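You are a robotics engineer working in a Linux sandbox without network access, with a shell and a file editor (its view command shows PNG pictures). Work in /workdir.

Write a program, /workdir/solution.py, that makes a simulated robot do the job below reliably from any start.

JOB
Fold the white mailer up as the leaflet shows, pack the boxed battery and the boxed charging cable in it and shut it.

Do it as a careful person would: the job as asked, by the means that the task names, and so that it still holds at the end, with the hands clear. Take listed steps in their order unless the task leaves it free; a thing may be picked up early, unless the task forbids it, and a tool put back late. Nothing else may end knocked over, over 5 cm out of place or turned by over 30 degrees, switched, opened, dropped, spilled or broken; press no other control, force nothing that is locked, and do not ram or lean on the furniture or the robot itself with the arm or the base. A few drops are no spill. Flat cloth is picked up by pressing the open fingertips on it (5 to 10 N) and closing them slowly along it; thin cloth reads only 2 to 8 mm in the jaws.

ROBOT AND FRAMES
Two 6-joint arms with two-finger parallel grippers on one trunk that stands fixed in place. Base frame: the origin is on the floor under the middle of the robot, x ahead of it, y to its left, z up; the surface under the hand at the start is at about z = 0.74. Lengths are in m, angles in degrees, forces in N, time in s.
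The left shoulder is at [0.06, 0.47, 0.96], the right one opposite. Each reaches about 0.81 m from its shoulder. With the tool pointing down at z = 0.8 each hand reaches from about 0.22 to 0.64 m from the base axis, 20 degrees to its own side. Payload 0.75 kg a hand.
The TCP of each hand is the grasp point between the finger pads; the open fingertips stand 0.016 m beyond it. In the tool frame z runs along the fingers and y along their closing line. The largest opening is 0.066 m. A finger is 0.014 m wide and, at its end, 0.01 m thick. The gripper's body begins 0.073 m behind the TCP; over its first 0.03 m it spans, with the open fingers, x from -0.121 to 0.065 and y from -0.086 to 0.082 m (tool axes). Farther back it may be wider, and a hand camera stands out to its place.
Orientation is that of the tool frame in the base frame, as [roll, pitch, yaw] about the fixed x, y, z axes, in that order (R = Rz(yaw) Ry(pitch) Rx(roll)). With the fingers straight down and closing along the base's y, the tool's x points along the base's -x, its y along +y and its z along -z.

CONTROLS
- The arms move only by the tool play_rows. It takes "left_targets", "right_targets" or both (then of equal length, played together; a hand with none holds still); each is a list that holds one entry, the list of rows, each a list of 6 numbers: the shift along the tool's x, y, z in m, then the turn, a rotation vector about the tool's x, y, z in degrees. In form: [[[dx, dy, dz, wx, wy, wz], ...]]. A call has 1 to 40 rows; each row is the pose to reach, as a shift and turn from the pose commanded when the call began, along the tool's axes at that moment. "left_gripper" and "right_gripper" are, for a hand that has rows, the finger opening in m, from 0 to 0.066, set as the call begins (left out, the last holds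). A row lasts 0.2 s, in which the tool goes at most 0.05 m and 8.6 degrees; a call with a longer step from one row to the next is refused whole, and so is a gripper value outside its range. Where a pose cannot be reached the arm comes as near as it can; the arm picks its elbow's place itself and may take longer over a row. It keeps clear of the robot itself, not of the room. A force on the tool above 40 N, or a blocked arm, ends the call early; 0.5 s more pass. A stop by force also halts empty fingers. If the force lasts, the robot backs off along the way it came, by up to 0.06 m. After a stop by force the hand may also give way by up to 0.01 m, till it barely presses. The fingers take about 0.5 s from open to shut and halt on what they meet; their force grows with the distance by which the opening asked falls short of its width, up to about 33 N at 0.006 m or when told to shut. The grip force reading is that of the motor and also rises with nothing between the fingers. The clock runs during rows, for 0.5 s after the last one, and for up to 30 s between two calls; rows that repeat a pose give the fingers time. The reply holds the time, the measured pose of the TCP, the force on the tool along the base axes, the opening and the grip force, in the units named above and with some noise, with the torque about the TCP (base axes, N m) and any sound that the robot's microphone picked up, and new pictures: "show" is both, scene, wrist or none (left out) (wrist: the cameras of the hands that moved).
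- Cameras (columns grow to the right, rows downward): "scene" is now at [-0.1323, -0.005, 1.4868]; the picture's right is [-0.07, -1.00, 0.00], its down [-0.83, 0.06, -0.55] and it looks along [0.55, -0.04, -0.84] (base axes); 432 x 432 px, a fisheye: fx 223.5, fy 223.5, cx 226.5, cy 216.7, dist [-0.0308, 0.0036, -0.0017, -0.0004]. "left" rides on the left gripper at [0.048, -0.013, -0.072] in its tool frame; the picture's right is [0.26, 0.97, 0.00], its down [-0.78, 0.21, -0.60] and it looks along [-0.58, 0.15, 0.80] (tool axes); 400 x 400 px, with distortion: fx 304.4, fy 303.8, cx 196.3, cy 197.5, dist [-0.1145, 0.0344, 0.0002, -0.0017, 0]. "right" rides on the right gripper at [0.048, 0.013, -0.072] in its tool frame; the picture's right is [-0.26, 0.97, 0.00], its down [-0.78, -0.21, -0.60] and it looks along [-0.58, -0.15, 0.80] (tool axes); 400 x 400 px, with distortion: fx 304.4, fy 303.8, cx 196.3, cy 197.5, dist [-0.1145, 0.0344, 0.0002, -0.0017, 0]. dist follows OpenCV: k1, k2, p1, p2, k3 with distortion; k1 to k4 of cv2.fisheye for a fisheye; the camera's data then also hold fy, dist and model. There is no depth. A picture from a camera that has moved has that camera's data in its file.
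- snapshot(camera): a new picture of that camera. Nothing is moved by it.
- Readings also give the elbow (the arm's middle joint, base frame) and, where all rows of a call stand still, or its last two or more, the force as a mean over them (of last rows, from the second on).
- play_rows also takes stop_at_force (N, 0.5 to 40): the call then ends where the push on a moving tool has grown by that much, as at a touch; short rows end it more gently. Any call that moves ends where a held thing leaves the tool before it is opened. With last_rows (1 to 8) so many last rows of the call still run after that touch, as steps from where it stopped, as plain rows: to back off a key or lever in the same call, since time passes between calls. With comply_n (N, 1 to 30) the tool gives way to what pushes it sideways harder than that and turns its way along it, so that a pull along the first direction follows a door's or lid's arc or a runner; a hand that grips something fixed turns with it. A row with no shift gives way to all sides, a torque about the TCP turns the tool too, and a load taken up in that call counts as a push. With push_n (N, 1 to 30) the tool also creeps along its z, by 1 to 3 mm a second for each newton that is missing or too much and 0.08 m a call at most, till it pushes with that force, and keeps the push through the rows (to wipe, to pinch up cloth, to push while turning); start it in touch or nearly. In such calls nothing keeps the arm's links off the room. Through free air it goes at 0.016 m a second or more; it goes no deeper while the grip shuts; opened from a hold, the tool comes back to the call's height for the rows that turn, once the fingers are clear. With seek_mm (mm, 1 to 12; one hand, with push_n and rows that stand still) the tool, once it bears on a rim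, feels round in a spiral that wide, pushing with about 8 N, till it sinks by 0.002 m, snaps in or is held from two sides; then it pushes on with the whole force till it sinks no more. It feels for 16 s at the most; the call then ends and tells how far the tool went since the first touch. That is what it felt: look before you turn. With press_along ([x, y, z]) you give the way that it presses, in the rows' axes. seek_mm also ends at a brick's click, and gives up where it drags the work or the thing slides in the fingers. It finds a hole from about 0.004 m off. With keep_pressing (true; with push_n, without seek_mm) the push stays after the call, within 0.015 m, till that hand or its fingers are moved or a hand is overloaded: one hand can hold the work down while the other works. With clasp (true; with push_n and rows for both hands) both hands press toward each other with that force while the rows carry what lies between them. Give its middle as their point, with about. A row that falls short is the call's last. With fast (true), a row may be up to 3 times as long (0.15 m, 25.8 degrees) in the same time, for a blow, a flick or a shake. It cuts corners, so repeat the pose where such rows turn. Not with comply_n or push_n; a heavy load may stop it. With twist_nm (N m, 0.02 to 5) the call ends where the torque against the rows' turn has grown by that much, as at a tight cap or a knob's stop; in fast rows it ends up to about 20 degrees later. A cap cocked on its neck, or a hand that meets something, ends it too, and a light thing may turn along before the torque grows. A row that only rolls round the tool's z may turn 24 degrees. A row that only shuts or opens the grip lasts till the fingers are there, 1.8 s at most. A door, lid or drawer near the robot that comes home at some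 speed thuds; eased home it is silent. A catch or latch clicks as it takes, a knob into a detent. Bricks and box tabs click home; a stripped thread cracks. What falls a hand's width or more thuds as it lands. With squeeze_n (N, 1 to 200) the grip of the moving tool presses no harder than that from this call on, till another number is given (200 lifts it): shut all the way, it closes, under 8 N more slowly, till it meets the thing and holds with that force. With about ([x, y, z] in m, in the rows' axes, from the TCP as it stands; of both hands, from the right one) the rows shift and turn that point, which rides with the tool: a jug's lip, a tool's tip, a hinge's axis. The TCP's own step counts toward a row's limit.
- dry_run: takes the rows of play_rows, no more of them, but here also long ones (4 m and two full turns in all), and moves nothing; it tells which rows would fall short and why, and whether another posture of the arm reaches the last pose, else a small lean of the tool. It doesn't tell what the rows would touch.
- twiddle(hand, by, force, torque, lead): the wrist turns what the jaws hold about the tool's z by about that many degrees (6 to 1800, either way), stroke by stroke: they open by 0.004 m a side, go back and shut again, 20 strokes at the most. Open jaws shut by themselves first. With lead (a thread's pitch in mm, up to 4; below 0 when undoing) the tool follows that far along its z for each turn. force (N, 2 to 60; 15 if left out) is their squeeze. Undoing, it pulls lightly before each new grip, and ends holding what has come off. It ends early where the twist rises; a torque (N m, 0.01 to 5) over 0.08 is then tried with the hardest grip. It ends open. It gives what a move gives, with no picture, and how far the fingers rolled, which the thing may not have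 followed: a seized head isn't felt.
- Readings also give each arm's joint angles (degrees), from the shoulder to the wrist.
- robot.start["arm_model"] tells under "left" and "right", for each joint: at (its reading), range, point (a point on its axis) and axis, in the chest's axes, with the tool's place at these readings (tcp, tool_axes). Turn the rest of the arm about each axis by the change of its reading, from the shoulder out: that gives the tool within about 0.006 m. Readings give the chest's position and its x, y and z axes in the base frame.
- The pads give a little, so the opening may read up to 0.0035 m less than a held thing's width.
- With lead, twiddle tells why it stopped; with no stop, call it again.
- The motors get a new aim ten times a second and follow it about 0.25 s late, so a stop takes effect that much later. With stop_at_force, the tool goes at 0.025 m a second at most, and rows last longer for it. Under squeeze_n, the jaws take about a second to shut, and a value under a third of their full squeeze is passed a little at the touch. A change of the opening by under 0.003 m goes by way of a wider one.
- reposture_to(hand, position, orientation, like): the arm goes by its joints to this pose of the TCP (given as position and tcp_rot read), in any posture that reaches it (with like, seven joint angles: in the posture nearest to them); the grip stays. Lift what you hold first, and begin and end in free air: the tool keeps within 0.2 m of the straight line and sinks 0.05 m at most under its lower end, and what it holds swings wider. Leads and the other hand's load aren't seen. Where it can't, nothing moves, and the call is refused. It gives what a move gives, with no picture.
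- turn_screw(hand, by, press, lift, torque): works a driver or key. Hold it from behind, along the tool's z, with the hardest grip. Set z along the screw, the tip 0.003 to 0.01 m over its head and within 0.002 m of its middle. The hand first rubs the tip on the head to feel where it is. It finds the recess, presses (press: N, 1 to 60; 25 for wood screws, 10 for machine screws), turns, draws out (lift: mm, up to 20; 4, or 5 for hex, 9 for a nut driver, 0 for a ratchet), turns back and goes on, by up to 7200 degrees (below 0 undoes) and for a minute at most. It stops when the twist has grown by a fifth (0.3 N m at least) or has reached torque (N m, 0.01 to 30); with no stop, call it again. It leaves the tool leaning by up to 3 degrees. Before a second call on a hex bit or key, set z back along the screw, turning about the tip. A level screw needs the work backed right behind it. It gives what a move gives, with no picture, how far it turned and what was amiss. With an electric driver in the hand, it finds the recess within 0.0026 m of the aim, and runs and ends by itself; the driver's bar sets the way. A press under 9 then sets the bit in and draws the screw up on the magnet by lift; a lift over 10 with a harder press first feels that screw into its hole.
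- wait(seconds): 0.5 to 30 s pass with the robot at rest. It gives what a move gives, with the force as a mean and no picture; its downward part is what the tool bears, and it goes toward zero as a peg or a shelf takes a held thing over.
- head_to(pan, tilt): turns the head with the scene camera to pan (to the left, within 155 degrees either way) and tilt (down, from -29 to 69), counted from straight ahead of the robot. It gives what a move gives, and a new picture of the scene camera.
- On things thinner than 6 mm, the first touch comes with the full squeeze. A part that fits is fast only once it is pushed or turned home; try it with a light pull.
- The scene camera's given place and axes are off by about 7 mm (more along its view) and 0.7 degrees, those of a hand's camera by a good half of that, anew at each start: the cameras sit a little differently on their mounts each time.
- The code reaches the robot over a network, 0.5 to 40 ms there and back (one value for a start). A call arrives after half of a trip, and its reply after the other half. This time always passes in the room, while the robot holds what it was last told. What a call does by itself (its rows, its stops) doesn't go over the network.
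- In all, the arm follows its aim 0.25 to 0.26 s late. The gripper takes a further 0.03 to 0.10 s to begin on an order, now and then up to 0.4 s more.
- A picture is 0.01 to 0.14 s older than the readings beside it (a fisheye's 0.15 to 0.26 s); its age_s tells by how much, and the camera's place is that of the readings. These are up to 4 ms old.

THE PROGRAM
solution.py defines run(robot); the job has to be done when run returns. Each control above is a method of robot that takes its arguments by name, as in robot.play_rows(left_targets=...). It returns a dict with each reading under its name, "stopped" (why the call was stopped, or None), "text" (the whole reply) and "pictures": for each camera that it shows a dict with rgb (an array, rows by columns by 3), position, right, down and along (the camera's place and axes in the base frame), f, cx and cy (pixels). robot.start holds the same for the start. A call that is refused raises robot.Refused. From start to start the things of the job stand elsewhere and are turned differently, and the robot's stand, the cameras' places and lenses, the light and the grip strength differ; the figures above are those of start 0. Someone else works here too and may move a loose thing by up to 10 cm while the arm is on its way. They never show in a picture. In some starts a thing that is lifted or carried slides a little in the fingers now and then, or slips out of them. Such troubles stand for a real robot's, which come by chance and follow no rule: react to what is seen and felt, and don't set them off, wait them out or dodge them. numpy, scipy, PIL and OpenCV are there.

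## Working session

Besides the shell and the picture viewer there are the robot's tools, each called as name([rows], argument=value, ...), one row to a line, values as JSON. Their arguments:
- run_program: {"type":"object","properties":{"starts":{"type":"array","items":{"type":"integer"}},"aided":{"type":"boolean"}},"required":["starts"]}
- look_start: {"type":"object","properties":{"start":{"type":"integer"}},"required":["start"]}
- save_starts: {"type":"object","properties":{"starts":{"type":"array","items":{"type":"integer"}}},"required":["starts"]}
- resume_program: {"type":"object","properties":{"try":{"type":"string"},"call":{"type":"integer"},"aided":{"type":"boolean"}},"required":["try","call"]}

Start 0 reads:
time_s: 0.0
left_position: [0.3348, 0.1154, 1.0371]
left_tcp_rot: [179.4, -0.4, 179.9]
left_wrist_force: [-0.2, 0.0, 0.1]
left_torque: [0.03, 0.05, 0.02]
left_gripper_width: 0.0658
left_grasp_force: 0.1
left_joint angles: [52.2, 18.4, 0.0, 69.5, 0.0, 92.8, 52.1]
left_elbow: [0.153, 0.3525, 1.226]
right_position: [0.3734, -0.1889, 0.9961]
right_tcp_rot: [-179.5, -0.4, -179.9]
right_wrist_force: [0.2, -0.1, -0.8]
right_torque: [0.02, -0.02, -0.02]
right_gripper_width: 0.0659
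right_grasp_force: 0.1
right_joint angles: [42.0, 13.2, 0.0, 85.0, -0.1, 82.5, 41.8]
right_elbow: [0.1535, -0.3863, 1.2372]
chest position: [0.0002, -0.0001, 0.96]
chest axes: [[1.0, -0.0002, 0.0], [0.0002, 1.0, 0.0], [0.0, 0.0, 1.0]]
head pan, tilt: [-3.8, 56.6]
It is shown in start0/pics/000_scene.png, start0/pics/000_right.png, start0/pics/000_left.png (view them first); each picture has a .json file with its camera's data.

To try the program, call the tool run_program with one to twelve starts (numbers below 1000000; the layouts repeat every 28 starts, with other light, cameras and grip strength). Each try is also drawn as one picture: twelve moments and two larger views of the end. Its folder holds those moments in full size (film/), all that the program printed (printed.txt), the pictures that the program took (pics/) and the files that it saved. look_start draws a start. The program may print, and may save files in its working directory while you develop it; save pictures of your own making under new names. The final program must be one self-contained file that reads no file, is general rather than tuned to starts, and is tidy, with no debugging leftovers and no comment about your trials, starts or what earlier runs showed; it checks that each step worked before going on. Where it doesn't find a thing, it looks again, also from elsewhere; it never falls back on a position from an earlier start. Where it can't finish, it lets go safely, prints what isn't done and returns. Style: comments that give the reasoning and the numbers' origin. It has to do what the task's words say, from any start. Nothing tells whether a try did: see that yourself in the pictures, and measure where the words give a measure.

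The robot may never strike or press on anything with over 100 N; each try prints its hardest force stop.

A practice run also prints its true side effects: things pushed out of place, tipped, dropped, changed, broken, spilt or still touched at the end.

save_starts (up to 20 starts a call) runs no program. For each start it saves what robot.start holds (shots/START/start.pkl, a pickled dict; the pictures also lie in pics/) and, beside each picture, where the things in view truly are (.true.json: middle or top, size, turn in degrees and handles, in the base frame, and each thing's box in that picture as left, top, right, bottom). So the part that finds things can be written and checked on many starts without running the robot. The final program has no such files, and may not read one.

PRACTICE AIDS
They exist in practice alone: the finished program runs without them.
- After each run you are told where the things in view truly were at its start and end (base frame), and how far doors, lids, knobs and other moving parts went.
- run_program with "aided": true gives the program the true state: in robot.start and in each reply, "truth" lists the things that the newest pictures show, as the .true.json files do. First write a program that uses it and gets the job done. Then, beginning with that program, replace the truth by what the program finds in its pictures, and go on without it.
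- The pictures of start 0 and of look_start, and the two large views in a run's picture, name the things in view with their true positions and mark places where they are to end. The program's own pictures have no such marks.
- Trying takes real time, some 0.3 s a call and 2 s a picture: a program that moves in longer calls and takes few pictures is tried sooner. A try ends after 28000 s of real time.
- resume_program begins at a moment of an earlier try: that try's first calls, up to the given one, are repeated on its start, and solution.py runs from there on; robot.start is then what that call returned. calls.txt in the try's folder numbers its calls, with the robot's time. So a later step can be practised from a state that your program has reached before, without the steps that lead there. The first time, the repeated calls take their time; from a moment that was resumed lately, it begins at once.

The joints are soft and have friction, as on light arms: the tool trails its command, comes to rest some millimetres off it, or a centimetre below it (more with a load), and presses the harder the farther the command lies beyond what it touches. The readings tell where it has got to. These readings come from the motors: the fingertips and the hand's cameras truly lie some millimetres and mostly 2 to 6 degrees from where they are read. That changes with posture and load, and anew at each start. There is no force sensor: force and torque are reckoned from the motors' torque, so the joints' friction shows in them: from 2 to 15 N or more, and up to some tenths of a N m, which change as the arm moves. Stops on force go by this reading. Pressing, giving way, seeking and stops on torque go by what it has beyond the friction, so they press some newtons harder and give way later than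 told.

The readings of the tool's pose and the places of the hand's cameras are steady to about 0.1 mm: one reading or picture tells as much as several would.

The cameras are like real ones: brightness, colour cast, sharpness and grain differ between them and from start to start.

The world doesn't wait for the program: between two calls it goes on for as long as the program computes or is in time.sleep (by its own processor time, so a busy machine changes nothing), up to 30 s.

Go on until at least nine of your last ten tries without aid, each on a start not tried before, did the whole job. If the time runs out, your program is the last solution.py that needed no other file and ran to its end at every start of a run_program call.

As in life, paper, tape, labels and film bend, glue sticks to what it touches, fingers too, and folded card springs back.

```bash
cd /workdir; ls -laR . | head -50; cat start0/pics/*.json; nproc; free -g; python3 -c "import numpy, scipy, cv2, PIL; print(numpy.__version__, scipy.__version__, cv2.__version__, PIL.__version__)"; pip list 2>/dev/null | head -50
```

```text
.:
total 16
drwxr-xr-x  4 agent agent 4096 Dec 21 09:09 .
drwxr-xr-x 22 root  root  4096 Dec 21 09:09 ..
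drwxr-xr-x  2 agent agent 4096 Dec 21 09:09 pics
drwxr-xr-x  3 agent agent 4096 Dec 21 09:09 start0

./pics:
total 8
drwxr-xr-x 2 agent agent 4096 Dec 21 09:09 .
drwxr-xr-x 4 agent agent 4096 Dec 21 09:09 ..

./start0:
total 12
drwxr-xr-x 3 agent agent 4096 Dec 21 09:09 .
drwxr-xr-x 4 agent agent 4096 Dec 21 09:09 ..
drwxr-xr-x 2 agent agent 4096 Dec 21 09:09 pics

./start0/pics:
total 676
drwxr-xr-x 2 agent agent   4096 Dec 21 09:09 .
drwxr-xr-x 3 agent agent   4096 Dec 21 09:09 ..
-rw-r--r-- 1 agent agent    275 Jan  1  1970 000_left.json
-rw-r--r-- 1 agent agent 220564 Jan  1  1970 000_left.png
-rw-r--r-- 1 agent agent    278 Jan  1  1970 000_right.json
-rw-r--r-- 1 agent agent 204414 Jan  1  1970 000_right.png
-rw-r--r-- 1 agent agent    277 Jan  1  1970 000_scene.json
-rw-r--r-- 1 agent agent 245675 Jan  1  1970 000_scene.png
{"position": [0.2866, 0.1018, 1.1108], "right": [-0.2532, 0.9673, 0.0114], "down": [0.781, 0.1974, 0.5925], "along": [0.571, 0.1589, -0.8055], "f": 304.4, "cx": 196.3, "cy": 197.5, "fy": 303.8, "dist": [-0.1145, 0.0344, 0.0002, -0.0017, 0], "model": "radial", "age_s": 0.032}{"position": [0.3261, -0.1753, 1.068], "right": [0.2549, 0.9669, -0.0112], "down": [0.781, -0.1991, 0.5919], "along": [0.5701, -0.1596, -0.8059], "f": 304.4, "cx": 196.3, "cy": 197.5, "fy": 303.8, "dist": [-0.1145, 0.0344, 0.0002, -0.0017, 0], "model": "radial", "age_s": 0.048}{"position": [-0.1323, -0.005, 1.4868], "right": [-0.0662, -0.9978, 0.0], "down": [-0.8332, 0.0553, -0.5502], "along": [0.549, -0.0364, -0.8351], "f": 223.5, "cx": 226.5, "cy": 216.7, "fy": 223.5, "dist": [-0.0308, 0.0036, -0.0017, -0.0004], "model": "fisheye", "age_s": 0.176}2
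               total        used        free      shared  buff/cache   available
Mem:               3           0           3           0           0           3
Swap:              0           0           0
2.3.5 1.16.1 4.12.0 12.3.0
```

View /workdir/start0/pics/000_scene.png

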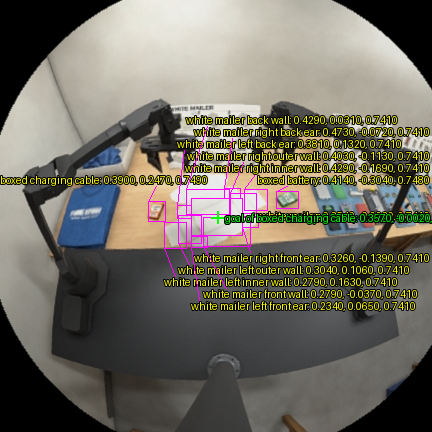

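View /workdir/start0/pics/000_right.png

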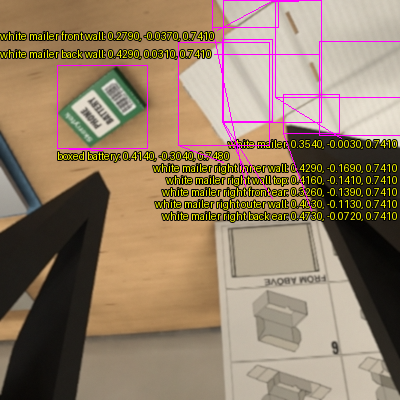

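View /workdir/start0/pics/000_left.png

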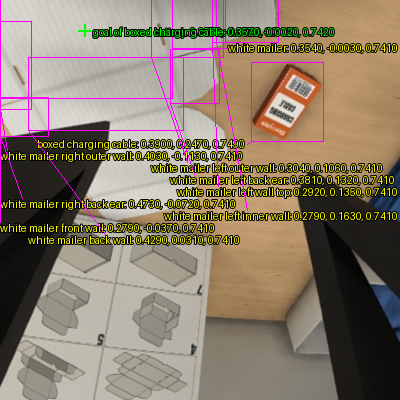

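save_starts(starts=[0,1,2,3,4,5,6,7,8,9,10,11,12,13,14,15,16,17,18,19])

```text
shots/0: start.pkl, pics/000_scene.true.json, pics/000_right.true.json, pics/000_left.true.json
shots/1: start.pkl, pics/000_scene.true.json, pics/000_right.true.json, pics/000_left.true.json
shots/2: start.pkl, pics/000_scene.true.json, pics/000_right.true.json, pics/000_left.true.json
shots/3: start.pkl, pics/000_scene.true.json, pics/000_right.true.json, pics/000_left.true.json
shots/4: start.pkl, pics/000_scene.true.json, pics/000_right.true.json, pics/000_left.true.json
shots/5: start.pkl, pics/000_scene.true.json, pics/000_right.true.json, pics/000_left.true.json
shots/6: start.pkl, pics/000_scene.true.json, pics/000_right.true.json, pics/000_left.true.json
shots/7: start.pkl, pics/000_scene.true.json, pics/000_right.true.json, pics/000_left.true.json
shots/8: start.pkl, pics/000_scene.true.json, pics/000_right.true.json, pics/000_left.true.json
shots/9: start.pkl, pics/000_scene.true.json, pics/000_right.true.json, pics/000_left.true.json
shots/10: start.pkl, pics/000_scene.true.json, pics/000_right.true.json, pics/000_left.true.json
shots/11: start.pkl, pics/000_scene.true.json, pics/000_right.true.json, pics/000_left.true.json
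shots/12: start.pkl, pics/000_scene.true.json, pics/000_right.true.json, pics/000_left.true.json
shots/13: start.pkl, pics/000_scene.true.json, pics/000_right.true.json, pics/000_left.true.json
shots/14: start.pkl, pics/000_scene.true.json, pics/000_right.true.json, pics/000_left.true.json
shots/15: start.pkl, pics/000_scene.true.json, pics/000_right.true.json, pics/000_left.true.json
shots/16: start.pkl, pics/000_scene.true.json, pics/000_right.true.json, pics/000_left.true.json
shots/17: start.pkl, pics/000_scene.true.json, pics/000_right.true.json, pics/000_left.true.json
shots/18: start.pkl, pics/000_scene.true.json, pics/000_right.true.json, pics/000_left.true.json
shots/19: start.pkl, pics/000_scene.true.json, pics/000_right.true.json, pics/000_left.true.json
```

look_start(start=1)

```text
time_s: 0.0
left_position: [0.2886, -0.0119, 0.9444]
left_tcp_rot: [179.2, -0.5, 179.8]
left_wrist_force: [0.0, -0.7, -0.4]
left_torque: [0.06, -0.01, -0.01]
left_gripper_width: 0.0659
left_grasp_force: 0.1
left_joint angles: [64.6, 39.4, 0.0, 52.4, 0.1, 89.1, 64.4]
left_elbow: [0.1632, 0.2541, 1.1509]
right_position: [0.3828, -0.4111, 1.0365]
right_tcp_rot: [-179.9, -0.6, -179.9]
right_wrist_force: [0.8, -1.0, 0.5]
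right_torque: [-0.01, -0.01, 0.04]
right_gripper_width: 0.0658
right_grasp_force: 0.1
right_joint angles: [10.4, -5.3, 0.0, 100.7, 0.0, 85.2, 10.2]
right_elbow: [0.0921, -0.4628, 1.2641]
chest position: [-0.0001, -0.0001, 0.9599]
chest axes: [[1.0, -0.0002, 0.0], [0.0002, 1.0, 0.0], [0.0, 0.0, 1.0]]
head pan, tilt: [-3.8, 35.3]
pictures: runs/002_start1/pics/000_scene.png, runs/002_start1/pics/000_right.png, runs/002_start1/pics/000_left.png
```

```bash
cd /workdir; ls -R shots/0 runs; cat shots/0/pics/000_scene.true.json | python3 -m json.tool --compact; python3 -c "
import pickle
s=pickle.load(open('shots/0/start.pkl','rb'))
for k,v in s.items():
    if k=='pictures':
        for c,p in v.items(): print(c,{kk:(vv if kk!='rgb' else vv.shape) for kk,vv in p.items()})
    else: print(k,':',v)
"
```

```text
runs:
002_start1

runs/002_start1:
pics

runs/002_start1/pics:
000_left.json
000_left.png
000_right.json
000_right.png
000_scene.json
000_scene.png

shots/0:
pics
start.pkl

shots/0/pics:
000_left.json
000_left.png
000_left.true.json
000_right.json
000_right.png
000_right.true.json
000_scene.json
000_scene.png
000_scene.true.json
{"time_s":0.0,"things":[{"name":"white mailer","centre":[0.354,-0.003,0.741],"size":[0.181,0.107,0.002],"yaw":-66.0,"tilt":0,"foot_top_z":[0.74,0.742],"box":[191,198,242,235]},{"name":"boxed battery","centre":[0.414,-0.304,0.748],"size":[0.052,0.084,0.016],"yaw":-157.0,"tilt":0,"foot_top_z":[0.74,0.756],"box":[276,191,298,208]},{"name":"white mailer inside","top":[0.357,-0.002,0.742],"size":[0.142,0.081],"yaw":-66.0},{"name":"boxed charging cable","centre":[0.39,0.247,0.749],"size":[0.046,0.08,0.018],"yaw":-104.0,"tilt":0,"foot_top_z":[0.74,0.758],"box":[148,201,165,221]},{"name":"white mailer right inner wall","centre":[0.429,-0.169,0.741],"handles":[[0.437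,-0.188,0.741]],"moves":"turns","axis":[-0.91,-0.41,0.0],"pivot":[0.417,-0.143,0.741],"now":0.0,"shut_open":[90.0,0.0],"box":[244,189,267,210]},{"name":"white mailer right wall top","centre":[0.416,-0.141,0.741],"moves":"turns","axis":[-0.91,-0.41,0.0],"pivot":[0.415,-0.139,0.741],"now":0.0,"shut_open":[90.0,0.0]},{"name":"white mailer right front ear","centre":[0.326,-0.139,0.741],"handles":[[0.337,-0.153,0.741]],"moves":"turns","axis":[-0.91,-0.41,0.0],"pivot":[0.314,-0.118,0.741],"now":-0.0,"shut_open":[90.0,0.0],"box":[242,213,258,227]},{"name":"white mailer right outer wall","centre":[0.403,-0.113,0.741],"moves":"turns","axis":[-0.91,-0.41,0.0],"pivot":[0.391,-0.086,0.741],"now":-0.0,"shut_open":[90.0,0.0],"box":[230,193,256,217]},{"name":"white mailer left outer wall","centre":[0.304,0.106,0.741],"moves":"turns","axis":[0.91,0.41,0.0],"pivot":[0.316,0.079,0.741],"now":-0.0,"shut_open":[90.0,0.0],"box":[178,215,201,243]},{"name":"white mailer left back ear","centre":[0.381,0.132,0.741],"handles":[[0.37,0.147,0.741]],"moves":"turns","axis":[0.91,0.41,0.0],"pivot":[0.393,0.111,0.741],"now":0.0,"shut_open":[90.0,0.0],"box":[177,205,191,218]},{"name":"white mailer left wall top","centre":[0.292,0.135,0.741],"moves":"turns","axis":[0.91,0.41,0.0],"pivot":[0.293,0.132,0.741],"now":0.0,"shut_open":[90.0,0.0]},{"name":"white mailer right back ear","centre":[0.473,-0.072,0.741],"handles":[[0.477,-0.09,0.741]],"moves":"turns","axis":[-0.91,-0.41,0.0],"pivot":[0.466,-0.05,0.741],"now":0.0,"shut_open":[90.0,0.0],"box":[224,188,240,198]},{"name":"white mailer left inner wall","centre":[0.279,0.163,0.741],"handles":[[0.27,0.182,0.741]],"moves":"turns","axis":[0.91,0.41,0.0],"pivot":[0.291,0.137,0.741],"now":0.0,"shut_open":[90.0,0.0],"box":[164,222,186,248]},{"name":"white mailer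 front wall","centre":[0.279,-0.037,0.741],"moves":"turns","axis":[-0.41,0.91,0.0],"pivot":[0.305,-0.025,0.741],"now":0.0,"shut_open":[90.0,0.0],"box":[203,217,250,246]},{"name":"white mailer left front ear","centre":[0.234,0.065,0.741],"handles":[[0.23,0.083,0.741]],"moves":"turns","axis":[0.91,0.41,0.0],"pivot":[0.242,0.043,0.741],"now":-0.0,"shut_open":[90.0,0.0],"box":[191,236,207,247]},{"name":"white mailer back wall","centre":[0.429,0.031,0.741],"moves":"turns","axis":[0.41,-0.91,0.0],"pivot":[0.403,0.019,0.741],"now":-0.0,"shut_open":[90.0,0.0],"box":[186,189,229,214]}]}
stopped : None
text : time_s: 0.0
left_position: [0.3348, 0.1154, 1.0371]
left_tcp_rot: [179.4, -0.4, 179.9]
left_wrist_force: [-0.2, 0.0, 0.1]
left_torque: [0.03, 0.05, 0.02]
left_gripper_width: 0.0658
left_grasp_force: 0.1
left_joint angles: [52.2, 18.4, 0.0, 69.5, 0.0, 92.8, 52.1]
left_elbow: [0.153, 0.3525, 1.226]
right_position: [0.3734, -0.1889, 0.9961]
right_tcp_rot: [-179.5, -0.4, -179.9]
right_wrist_force: [0.2, -0.1, -0.8]
right_torque: [0.02, -0.02, -0.02]
right_gripper_width: 0.0659
right_grasp_force: 0.1
right_joint angles: [42.0, 13.2, 0.0, 85.0, -0.1, 82.5, 41.8]
right_elbow: [0.1535, -0.3863, 1.2372]
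chest position: [0.0002, -0.0001, 0.96]
chest axes: [[1.0, -0.0002, 0.0], [0.0002, 1.0, 0.0], [0.0, 0.0, 1.0]]
head pan, tilt: [-3.8, 56.6]
time_s : 0.0
left_position : [0.3348, 0.1154, 1.0371]
left_tcp_rot : [179.4, -0.4, 179.9]
left_wrist_force : [-0.2, 0.0, 0.1]
left_torque : [0.03, 0.05, 0.02]
left_gripper_width : 0.0658
left_grasp_force : 0.1
left_joint angles : [52.2, 18.4, 0.0, 69.5, 0.0, 92.8, 52.1]
left_elbow : [0.153, 0.3525, 1.226]
right_position : [0.3734, -0.1889, 0.9961]
right_tcp_rot : [-179.5, -0.4, -179.9]
right_wrist_force : [0.2, -0.1, -0.8]
right_torque : [0.02, -0.02, -0.02]
right_gripper_width : 0.0659
right_grasp_force : 0.1
right_joint angles : [42.0, 13.2, 0.0, 85.0, -0.1, 82.5, 41.8]
right_elbow : [0.1535, -0.3863, 1.2372]
chest position : [0.0002, -0.0001, 0.96]
chest axes : [[1.0, -0.0002, 0.0], [0.0002, 1.0, 0.0], [0.0, 0.0, 1.0]]
head pan, tilt : [-3.8, 56.6]
scene {'position': array([-0.1323, -0.005 ,  1.4868]), 'right': array([-0.0662, -0.9978,  0.    ]), 'down': array([-0.8332,  0.0553, -0.5502]), 'along': array([ 0.549 , -0.0364, -0.8351]), 'f': 223.5, 'cx': 226.5, 'cy': 216.7, 'fy': 223.5, 'dist': array([-0.0308,  0.0036, -0.0017, -0.0004]), 'model': 'fisheye', 'age_s': 0.176, 'rgb': (432, 432, 3)}
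right {'position': array([ 0.3261, -0.1753,  1.068 ]), 'right': array([ 0.2549,  0.9669, -0.0112]), 'down': array([ 0.781 , -0.1991,  0.5919]), 'along': array([ 0.5701, -0.1596, -0.8059]), 'f': 304.4, 'cx': 196.3, 'cy': 197.5, 'fy': 303.8, 'dist': array([-0.1145,  0.0344,  0.0002, -0.0017,  0.    ]), 'model': 'radial', 'age_s': 0.048, 'rgb': (400, 400, 3)}
left {'position': array([0.2866, 0.1018, 1.1108]), 'right': array([-0.2532,  0.9673,  0.0114]), 'down': array([0.781 , 0.1974, 0.5925]), 'along': array([ 0.571 ,  0.1589, -0.8055]), 'f': 304.4, 'cx': 196.3, 'cy': 197.5, 'fy': 303.8, 'dist': array([-0.1145,  0.0344,  0.0002, -0.0017,  0.    ]), 'model': 'radial', 'age_s': 0.032, 'rgb': (400, 400, 3)}
arm_model : {'left': {'at': [52.23, 18.4, 0.01, 69.48, 0.01, 92.84, 52.06], 'range': [[-175.0, 175.0], [-104.0, 70.0], [0.0, 0.0], [2.0, 178.0], [-175.0, 175.0], [-105.0, 126.0], [-175.0, 175.0]], 'point': [[0.06, 0.47, -0.048], [0.06, 0.47, 0.0], [0.06, 0.47, 0.0], [0.1526, 0.3505, 0.2659], [0.275, 0.1925, 0.2732], [0.3362, 0.1135, 0.2769], [0.3354, 0.1145, 0.1722]], 'axis': [[0.0, 0.0, -1.0], [0.7905, 0.6125, 0.0], [0.0, 0.0, 0.0], [0.7905, 0.6125, 0.0], [-0.612, 0.79, -0.0369], [0.7905, 0.6125, -0.0001], [0.0078, -0.0099, 0.9999]], 'slides': [False, False, False, False, False, False, False], 'tcp': [0.3347, 0.1155, 0.0772], 'tool_axes': [[-1.0, 0.0021, 0.0071], [0.0022, 0.9999, 0.0099], [-0.007, 0.0099, -0.9999]]}, 'right': {'at': [41.95, 13.2, 0.0, 84.98, -0.05, 82.53, 41.82], 'range': [[-175.0, 175.0], [-104.0, 70.0], [0.0, 0.0], [2.0, 178.0], [-175.0, 175.0], [-105.0, 126.0], [-175.0, 175.0]], 'point': [[0.06, -0.47, -0.0481], [0.06, -0.47, 0.0], [0.06, -0.47, 0.0], [0.1541, -0.3854, 0.2785], [0.3013, -0.2531, 0.25], [0.3749, -0.1869, 0.2358], [0.374, -0.1879, 0.1311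]], 'axis': [[0.0, 0.0, 1.0], [-0.6685, 0.7437, 0.0], [0.0, 0.0, 0.0], [-0.6685, 0.7437, 0.0], [0.7362, 0.6617, -0.1422], [-0.6686, 0.7436, -0.0009], [-0.0085, -0.0089, -0.9999]], 'slides': [False, False, False, False, False, False, False], 'tcp': [0.3733, -0.1887, 0.0361], 'tool_axes': [[-1.0, -0.0016, 0.0078], [-0.0017, 1.0, -0.0089], [-0.0077, -0.0089, -0.9999]]}}
```

```bash
cd /workdir; mkdir -p tmp; python3 -c "
import pickle, numpy as np, cv2
from PIL import Image
for g in range(4):
    rows=[]
    for i in range(g*3,g*3+3):
        s=pickle.load(open(f'shots/{i}/start.pkl','rb'))
        r=[cv2.resize(s['pictures'][c]['rgb'],(500,500),interpolation=cv2.INTER_CUBIC) for c in ('scene','left','right')]
        rows.append(np.hstack(r))
    Image.fromarray(np.vstack(rows)).save(f'tmp/m{g}.png')
import json
for i in range(20):
    s=pickle.load(open(f'shots/{i}/start.pkl','rb'))
    d={}
    for c in ('scene','left','right'):
        for t in json.load(open(f'shots/{i}/pics/000_{c}.true.json'))['things']: d[t['name']]=t
    out=[]
    for n in ('white mailer','white mailer inside','boxed battery','boxed charging cable'):
        t=d.get(n)
        out.append(str((t.get('centre',t.get('top')),t['size'],t['yaw'])) if t else 'None')
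    print(i,*out, s['head pan, tilt'], [n for n in d if not n.startswith('white mailer') and not n.startswith('boxed')], len(d))
"
```

```text
0 ([0.354, -0.003, 0.741], [0.181, 0.107, 0.002], -66.0) ([0.357, -0.002, 0.742], [0.142, 0.081], -66.0) ([0.414, -0.304, 0.748], [0.052, 0.084, 0.016], -157.0) ([0.39, 0.247, 0.749], [0.046, 0.08, 0.018], -104.0) [-3.8, 56.6] [] 16
1 ([0.297, -0.115, 0.741], [0.181, 0.107, 0.002], -110.0) ([0.301, -0.116, 0.742], [0.142, 0.081], -110.0) ([0.449, -0.424, 0.748], [0.052, 0.084, 0.016], -97.0) ([0.31, 0.158, 0.749], [0.046, 0.08, 0.018], 93.0) [-3.8, 35.3] [] 16
2 ([0.365, 0.01, 0.741], [0.181, 0.107, 0.002], -100.0) ([0.369, 0.009, 0.742], [0.142, 0.081], -100.0) ([0.45, -0.31, 0.748], [0.052, 0.084, 0.016], -30.0) ([0.344, 0.289, 0.749], [0.046, 0.08, 0.018], 66.0) [-11.7, 61.0] [] 16
3 ([0.351, -0.007, 0.741], [0.181, 0.107, 0.002], -56.0) ([0.354, -0.004, 0.742], [0.142, 0.081], -56.0) ([0.363, -0.34, 0.748], [0.052, 0.084, 0.016], 131.0) ([0.379, 0.253, 0.749], [0.046, 0.08, 0.018], 56.0) [7.1, 38.5] [] 16
4 ([0.288, 0.027, 0.741], [0.181, 0.107, 0.002], -111.0) ([0.292, 0.026, 0.742], [0.142, 0.081], -111.0) ([0.321, -0.375, 0.748], [0.052, 0.084, 0.016], -117.0) ([0.51, 0.336, 0.749], [0.046, 0.08, 0.018], -18.0) [-26.1, 54.8] [] 16
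5 ([0.304, -0.008, 0.741], [0.181, 0.107, 0.002], -81.0) ([0.308, -0.008, 0.742], [0.142, 0.081], -81.0) ([0.323, -0.343, 0.748], [0.052, 0.084, 0.016], 127.0) ([0.296, 0.302, 0.749], [0.046, 0.08, 0.018], 161.0) [-4.0, 68.8] [] 16
6 ([0.333, -0.018, 0.741], [0.181, 0.107, 0.002], -74.0) ([0.337, -0.017, 0.742], [0.142, 0.081], -74.0) ([0.557, -0.361, 0.748], [0.052, 0.084, 0.016], 66.0) ([0.316, 0.289, 0.749], [0.046, 0.08, 0.018], 64.0) [-5.9, 49.9] [] 16
7 ([0.349, -0.092, 0.741], [0.181, 0.107, 0.002], -108.0) ([0.353, -0.094, 0.742], [0.142, 0.081], -108.0) ([0.298, -0.35, 0.748], [0.052, 0.084, 0.016], 45.0) ([0.504, 0.246, 0.749], [0.046, 0.08, 0.018], 80.0) [13.0, 43.0] [] 16
8 ([0.337, -0.063, 0.741], [0.181, 0.107, 0.002], -89.0) ([0.341, -0.063, 0.742], [0.142, 0.081], -89.0) ([0.456, -0.395, 0.748], [0.052, 0.084, 0.016], -55.0) ([0.355, 0.252, 0.749], [0.046, 0.08, 0.018], -154.0) [6.8, 51.3] ['pressure plate', 'replacement screen'] 16
9 ([0.35, 0.007, 0.741], [0.181, 0.107, 0.002], -124.0) ([0.353, 0.005, 0.742], [0.142, 0.081], -124.0) ([0.399, -0.312, 0.748], [0.052, 0.084, 0.016], 23.0) ([0.253, 0.338, 0.749], [0.046, 0.08, 0.018], -25.0) [-22.9, 68.8] [] 16
10 ([0.405, -0.083, 0.741], [0.181, 0.107, 0.002], -123.0) ([0.408, -0.085, 0.742], [0.142, 0.081], -123.0) ([0.5, -0.357, 0.748], [0.052, 0.084, 0.016], 164.0) ([0.536, 0.292, 0.749], [0.046, 0.08, 0.018], 81.0) [-7.5, 63.9] [] 16
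11 ([0.356, 0.086, 0.741], [0.181, 0.107, 0.002], -102.0) ([0.36, 0.085, 0.742], [0.142, 0.081], -102.0) ([0.336, -0.231, 0.748], [0.052, 0.084, 0.016], -92.0) ([0.383, 0.418, 0.749], [0.046, 0.08, 0.018], -177.0) [23.6, 58.4] [] 16
12 ([0.297, 0.068, 0.741], [0.181, 0.107, 0.002], -91.0) ([0.301, 0.068, 0.742], [0.142, 0.081], -91.0) ([0.538, -0.212, 0.748], [0.052, 0.084, 0.016], 123.0) ([0.521, 0.329, 0.749], [0.046, 0.08, 0.018], 27.0) [4.0, 68.8] ['end stop', 'bed pad'] 15
13 ([0.335, 0.02, 0.741], [0.181, 0.107, 0.002], -86.0) ([0.339, 0.02, 0.742], [0.142, 0.081], -86.0) ([0.378, -0.295, 0.748], [0.052, 0.084, 0.016], -40.0) ([0.254, 0.341, 0.749], [0.046, 0.08, 0.018], 105.0) [1.3, 46.2] [] 16
14 ([0.33, -0.02, 0.741], [0.181, 0.107, 0.002], -94.0) ([0.334, -0.021, 0.742], [0.142, 0.081], -94.0) ([0.405, -0.374, 0.748], [0.052, 0.084, 0.016], -169.0) ([0.379, 0.264, 0.749], [0.046, 0.08, 0.018], -90.0) [-6.6, 48.1] [] 16
15 ([0.346, -0.071, 0.741], [0.181, 0.107, 0.002], -78.0) ([0.349, -0.07, 0.742], [0.142, 0.081], -78.0) ([0.334, -0.367, 0.748], [0.052, 0.084, 0.016], 120.0) ([0.355, 0.241, 0.749], [0.046, 0.08, 0.018], 125.0) [15.5, 68.8] [] 16
16 ([0.311, -0.053, 0.741], [0.181, 0.107, 0.002], -81.0) ([0.315, -0.053, 0.742], [0.142, 0.081], -81.0) ([0.417, -0.309, 0.748], [0.052, 0.084, 0.016], -11.0) ([0.273, 0.239, 0.749], [0.046, 0.08, 0.018], 72.0) [13.7, 48.5] [] 16
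17 ([0.358, -0.087, 0.741], [0.181, 0.107, 0.002], -90.0) ([0.362, -0.087, 0.742], [0.142, 0.081], -90.0) ([0.325, -0.464, 0.748], [0.052, 0.084, 0.016], 175.0) ([0.469, 0.268, 0.749], [0.046, 0.08, 0.018], -71.0) [12.5, 50.9] [] 16
18 ([0.34, -0.035, 0.741], [0.181, 0.107, 0.002], -99.0) ([0.344, -0.036, 0.742], [0.142, 0.081], -99.0) ([0.527, -0.253, 0.748], [0.052, 0.084, 0.016], -64.0) ([0.428, 0.258, 0.749], [0.046, 0.08, 0.018], 62.0) [-14.8, 50.9] ['pressure plate'] 16
19 ([0.347, -0.059, 0.741], [0.181, 0.107, 0.002], -66.0) ([0.351, -0.058, 0.742], [0.142, 0.081], -66.0) ([0.391, -0.461, 0.748], [0.052, 0.084, 0.016], 129.0) ([0.289, 0.207, 0.749], [0.046, 0.08, 0.018], -110.0) [-32.9, 58.7] ['pressure plate'] 16
```

View /workdir/tmp/m0.png

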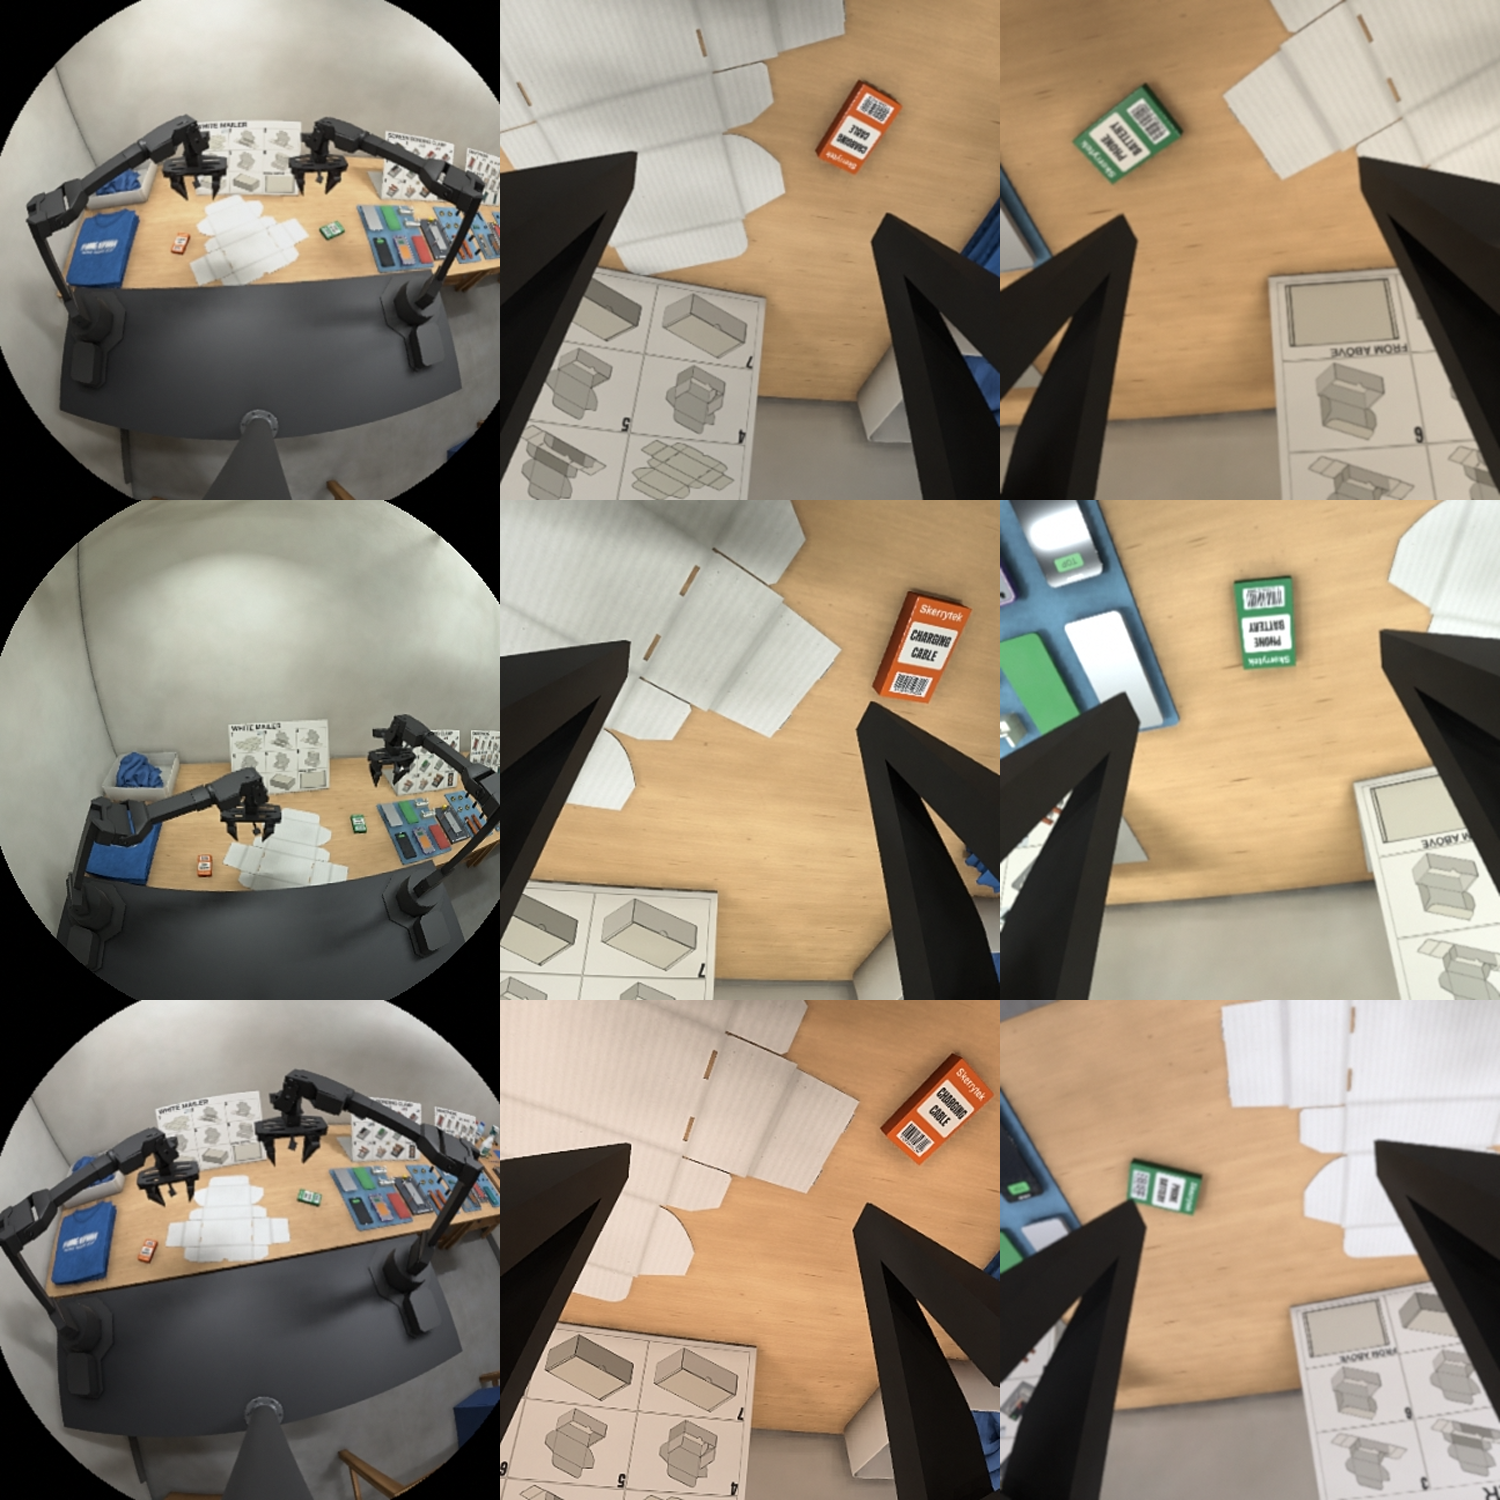

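View /workdir/tmp/m1.png

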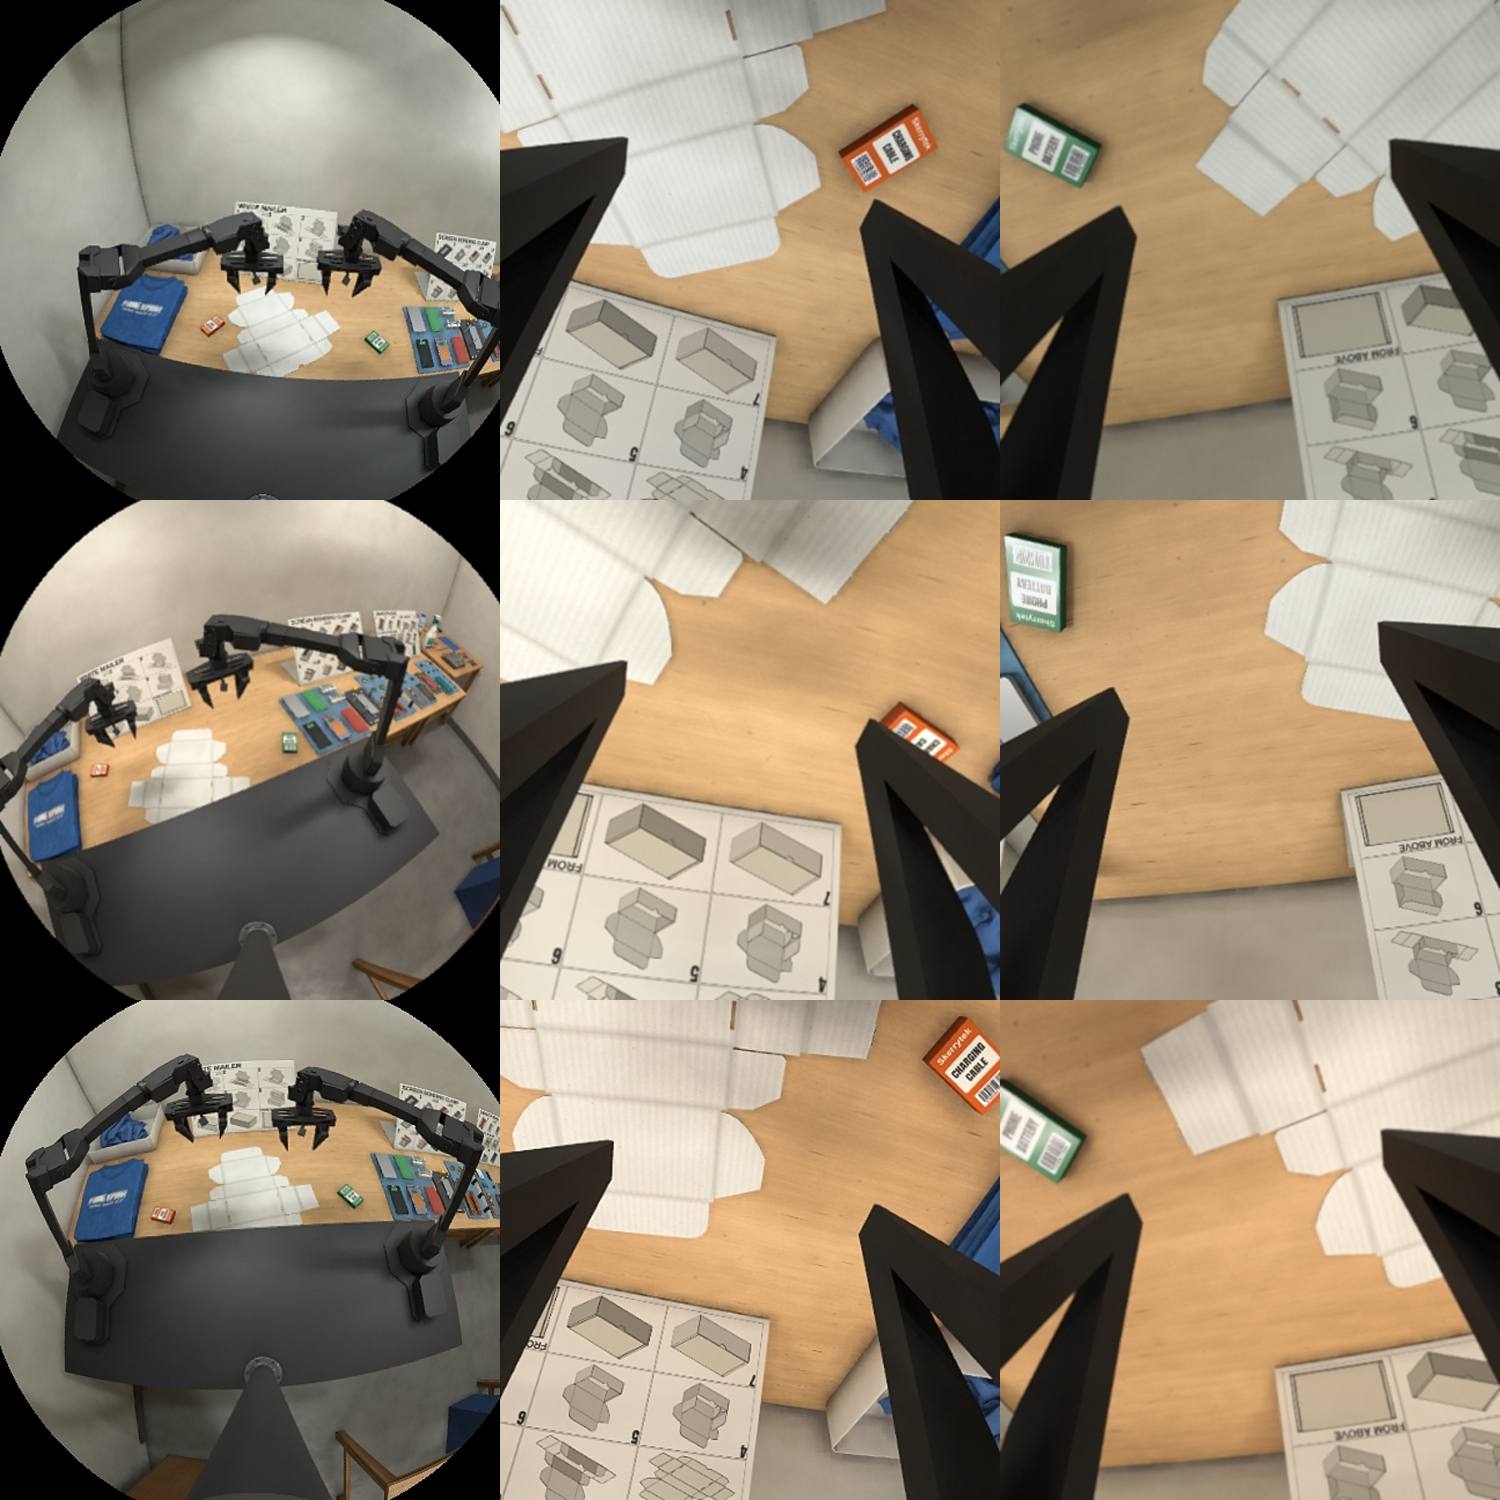

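View /workdir/tmp/m3.png

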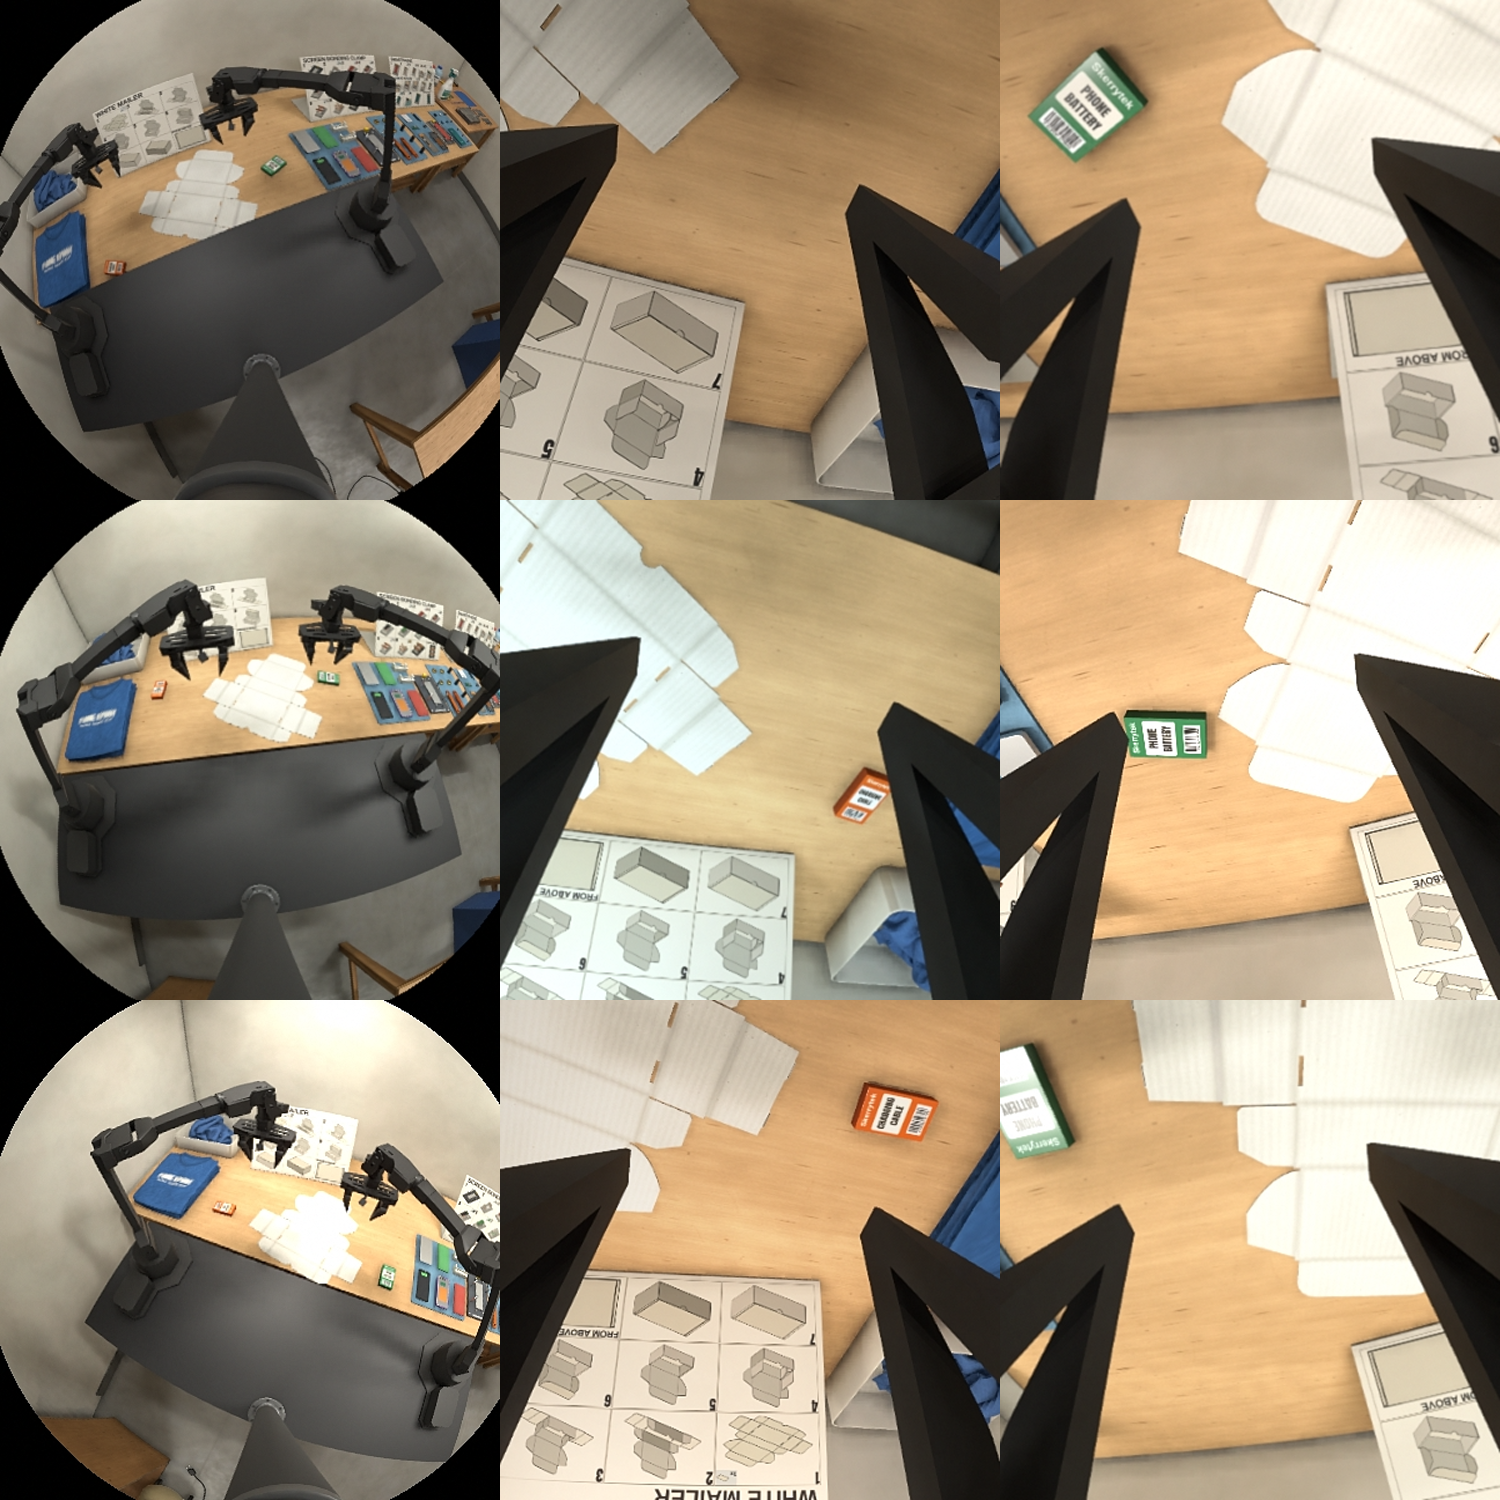

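```bash
cd /workdir; cat > solution.py <<'EOF'
import numpy as np, pickle
from scipy.spatial.transform import Rotation as Rot
def rpy(a): return Rot.from_euler('xyz',a,degrees=True).as_matrix()
DOWN=np.diag([-1.,1,-1])
def Rz(a): return Rot.from_euler('z',a,degrees=True).as_matrix()
def Ry(a): return Rot.from_euler('y',a,degrees=True).as_matrix()
def run(robot):
    s=robot.start
    print(dir(robot))
    print(s.get('truth'))
    cmd={h:[np.array(s[h+'_position']),DOWN.copy()] for h in ('left','right')}
    def go(h,p,R,**kw):
        p0,R0=cmd[h]
        d=R0.T@(np.array(p)-p0); w=Rot.from_matrix(R0.T@R).as_rotvec(degrees=True)
        n=int(max(1,np.ceil(np.linalg.norm(d)/0.04),np.ceil(np.linalg.norm(w)/7)))
        rows=[list(np.r_[d,w]*(i+1)/n) for i in range(n)]
        rows+= [rows[-1]]*2
        r=robot.play_rows(**{h+'_targets':[rows]},**kw)
        cmd[h]=[np.array(p),R]
        print('GO',h,p); print(r['text'])
        return r
    r=robot.dry_run(left_targets=[[[0,0,0,0,0,0],[-0.1,0,0,0,0,0],[-0.9,0,0,0,0,0]]]); print(r)
    go('right',[0.3,-0.4,1.05],DOWN)
    for i,(p,R) in enumerate([([0.5,0.12,0.98],Rz(-8)@Ry(-25)@DOWN),([0.52,0.0,0.98],Rz(-8)@Ry(-25)@DOWN),([0.52,0.12,0.90],Rz(-8)@Ry(-25)@DOWN),([0.52,0.0,0.90],Rz(-8)@Ry(-25)@DOWN),([0.36,0.0,1.05],Ry(30)@DOWN),([0.3,0.0,1.0],Ry(10)@DOWN)]):
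        r=go('left',p,R,show='wrist')
    go('left',[0.3,0.4,1.05],DOWN)
    r=robot.head_to(pan=0,tilt=45); print(r['text']); print(r.keys())
    r=robot.reposture_to(hand='left',position=[0.3,0.3,1.0],orientation=[180,0,180]); print(r['text'])
    r=robot.snapshot(camera='scene'); print({k:v for k,v in r.items() if k!='pictures'})
EOF
```

```text
(no output)
```

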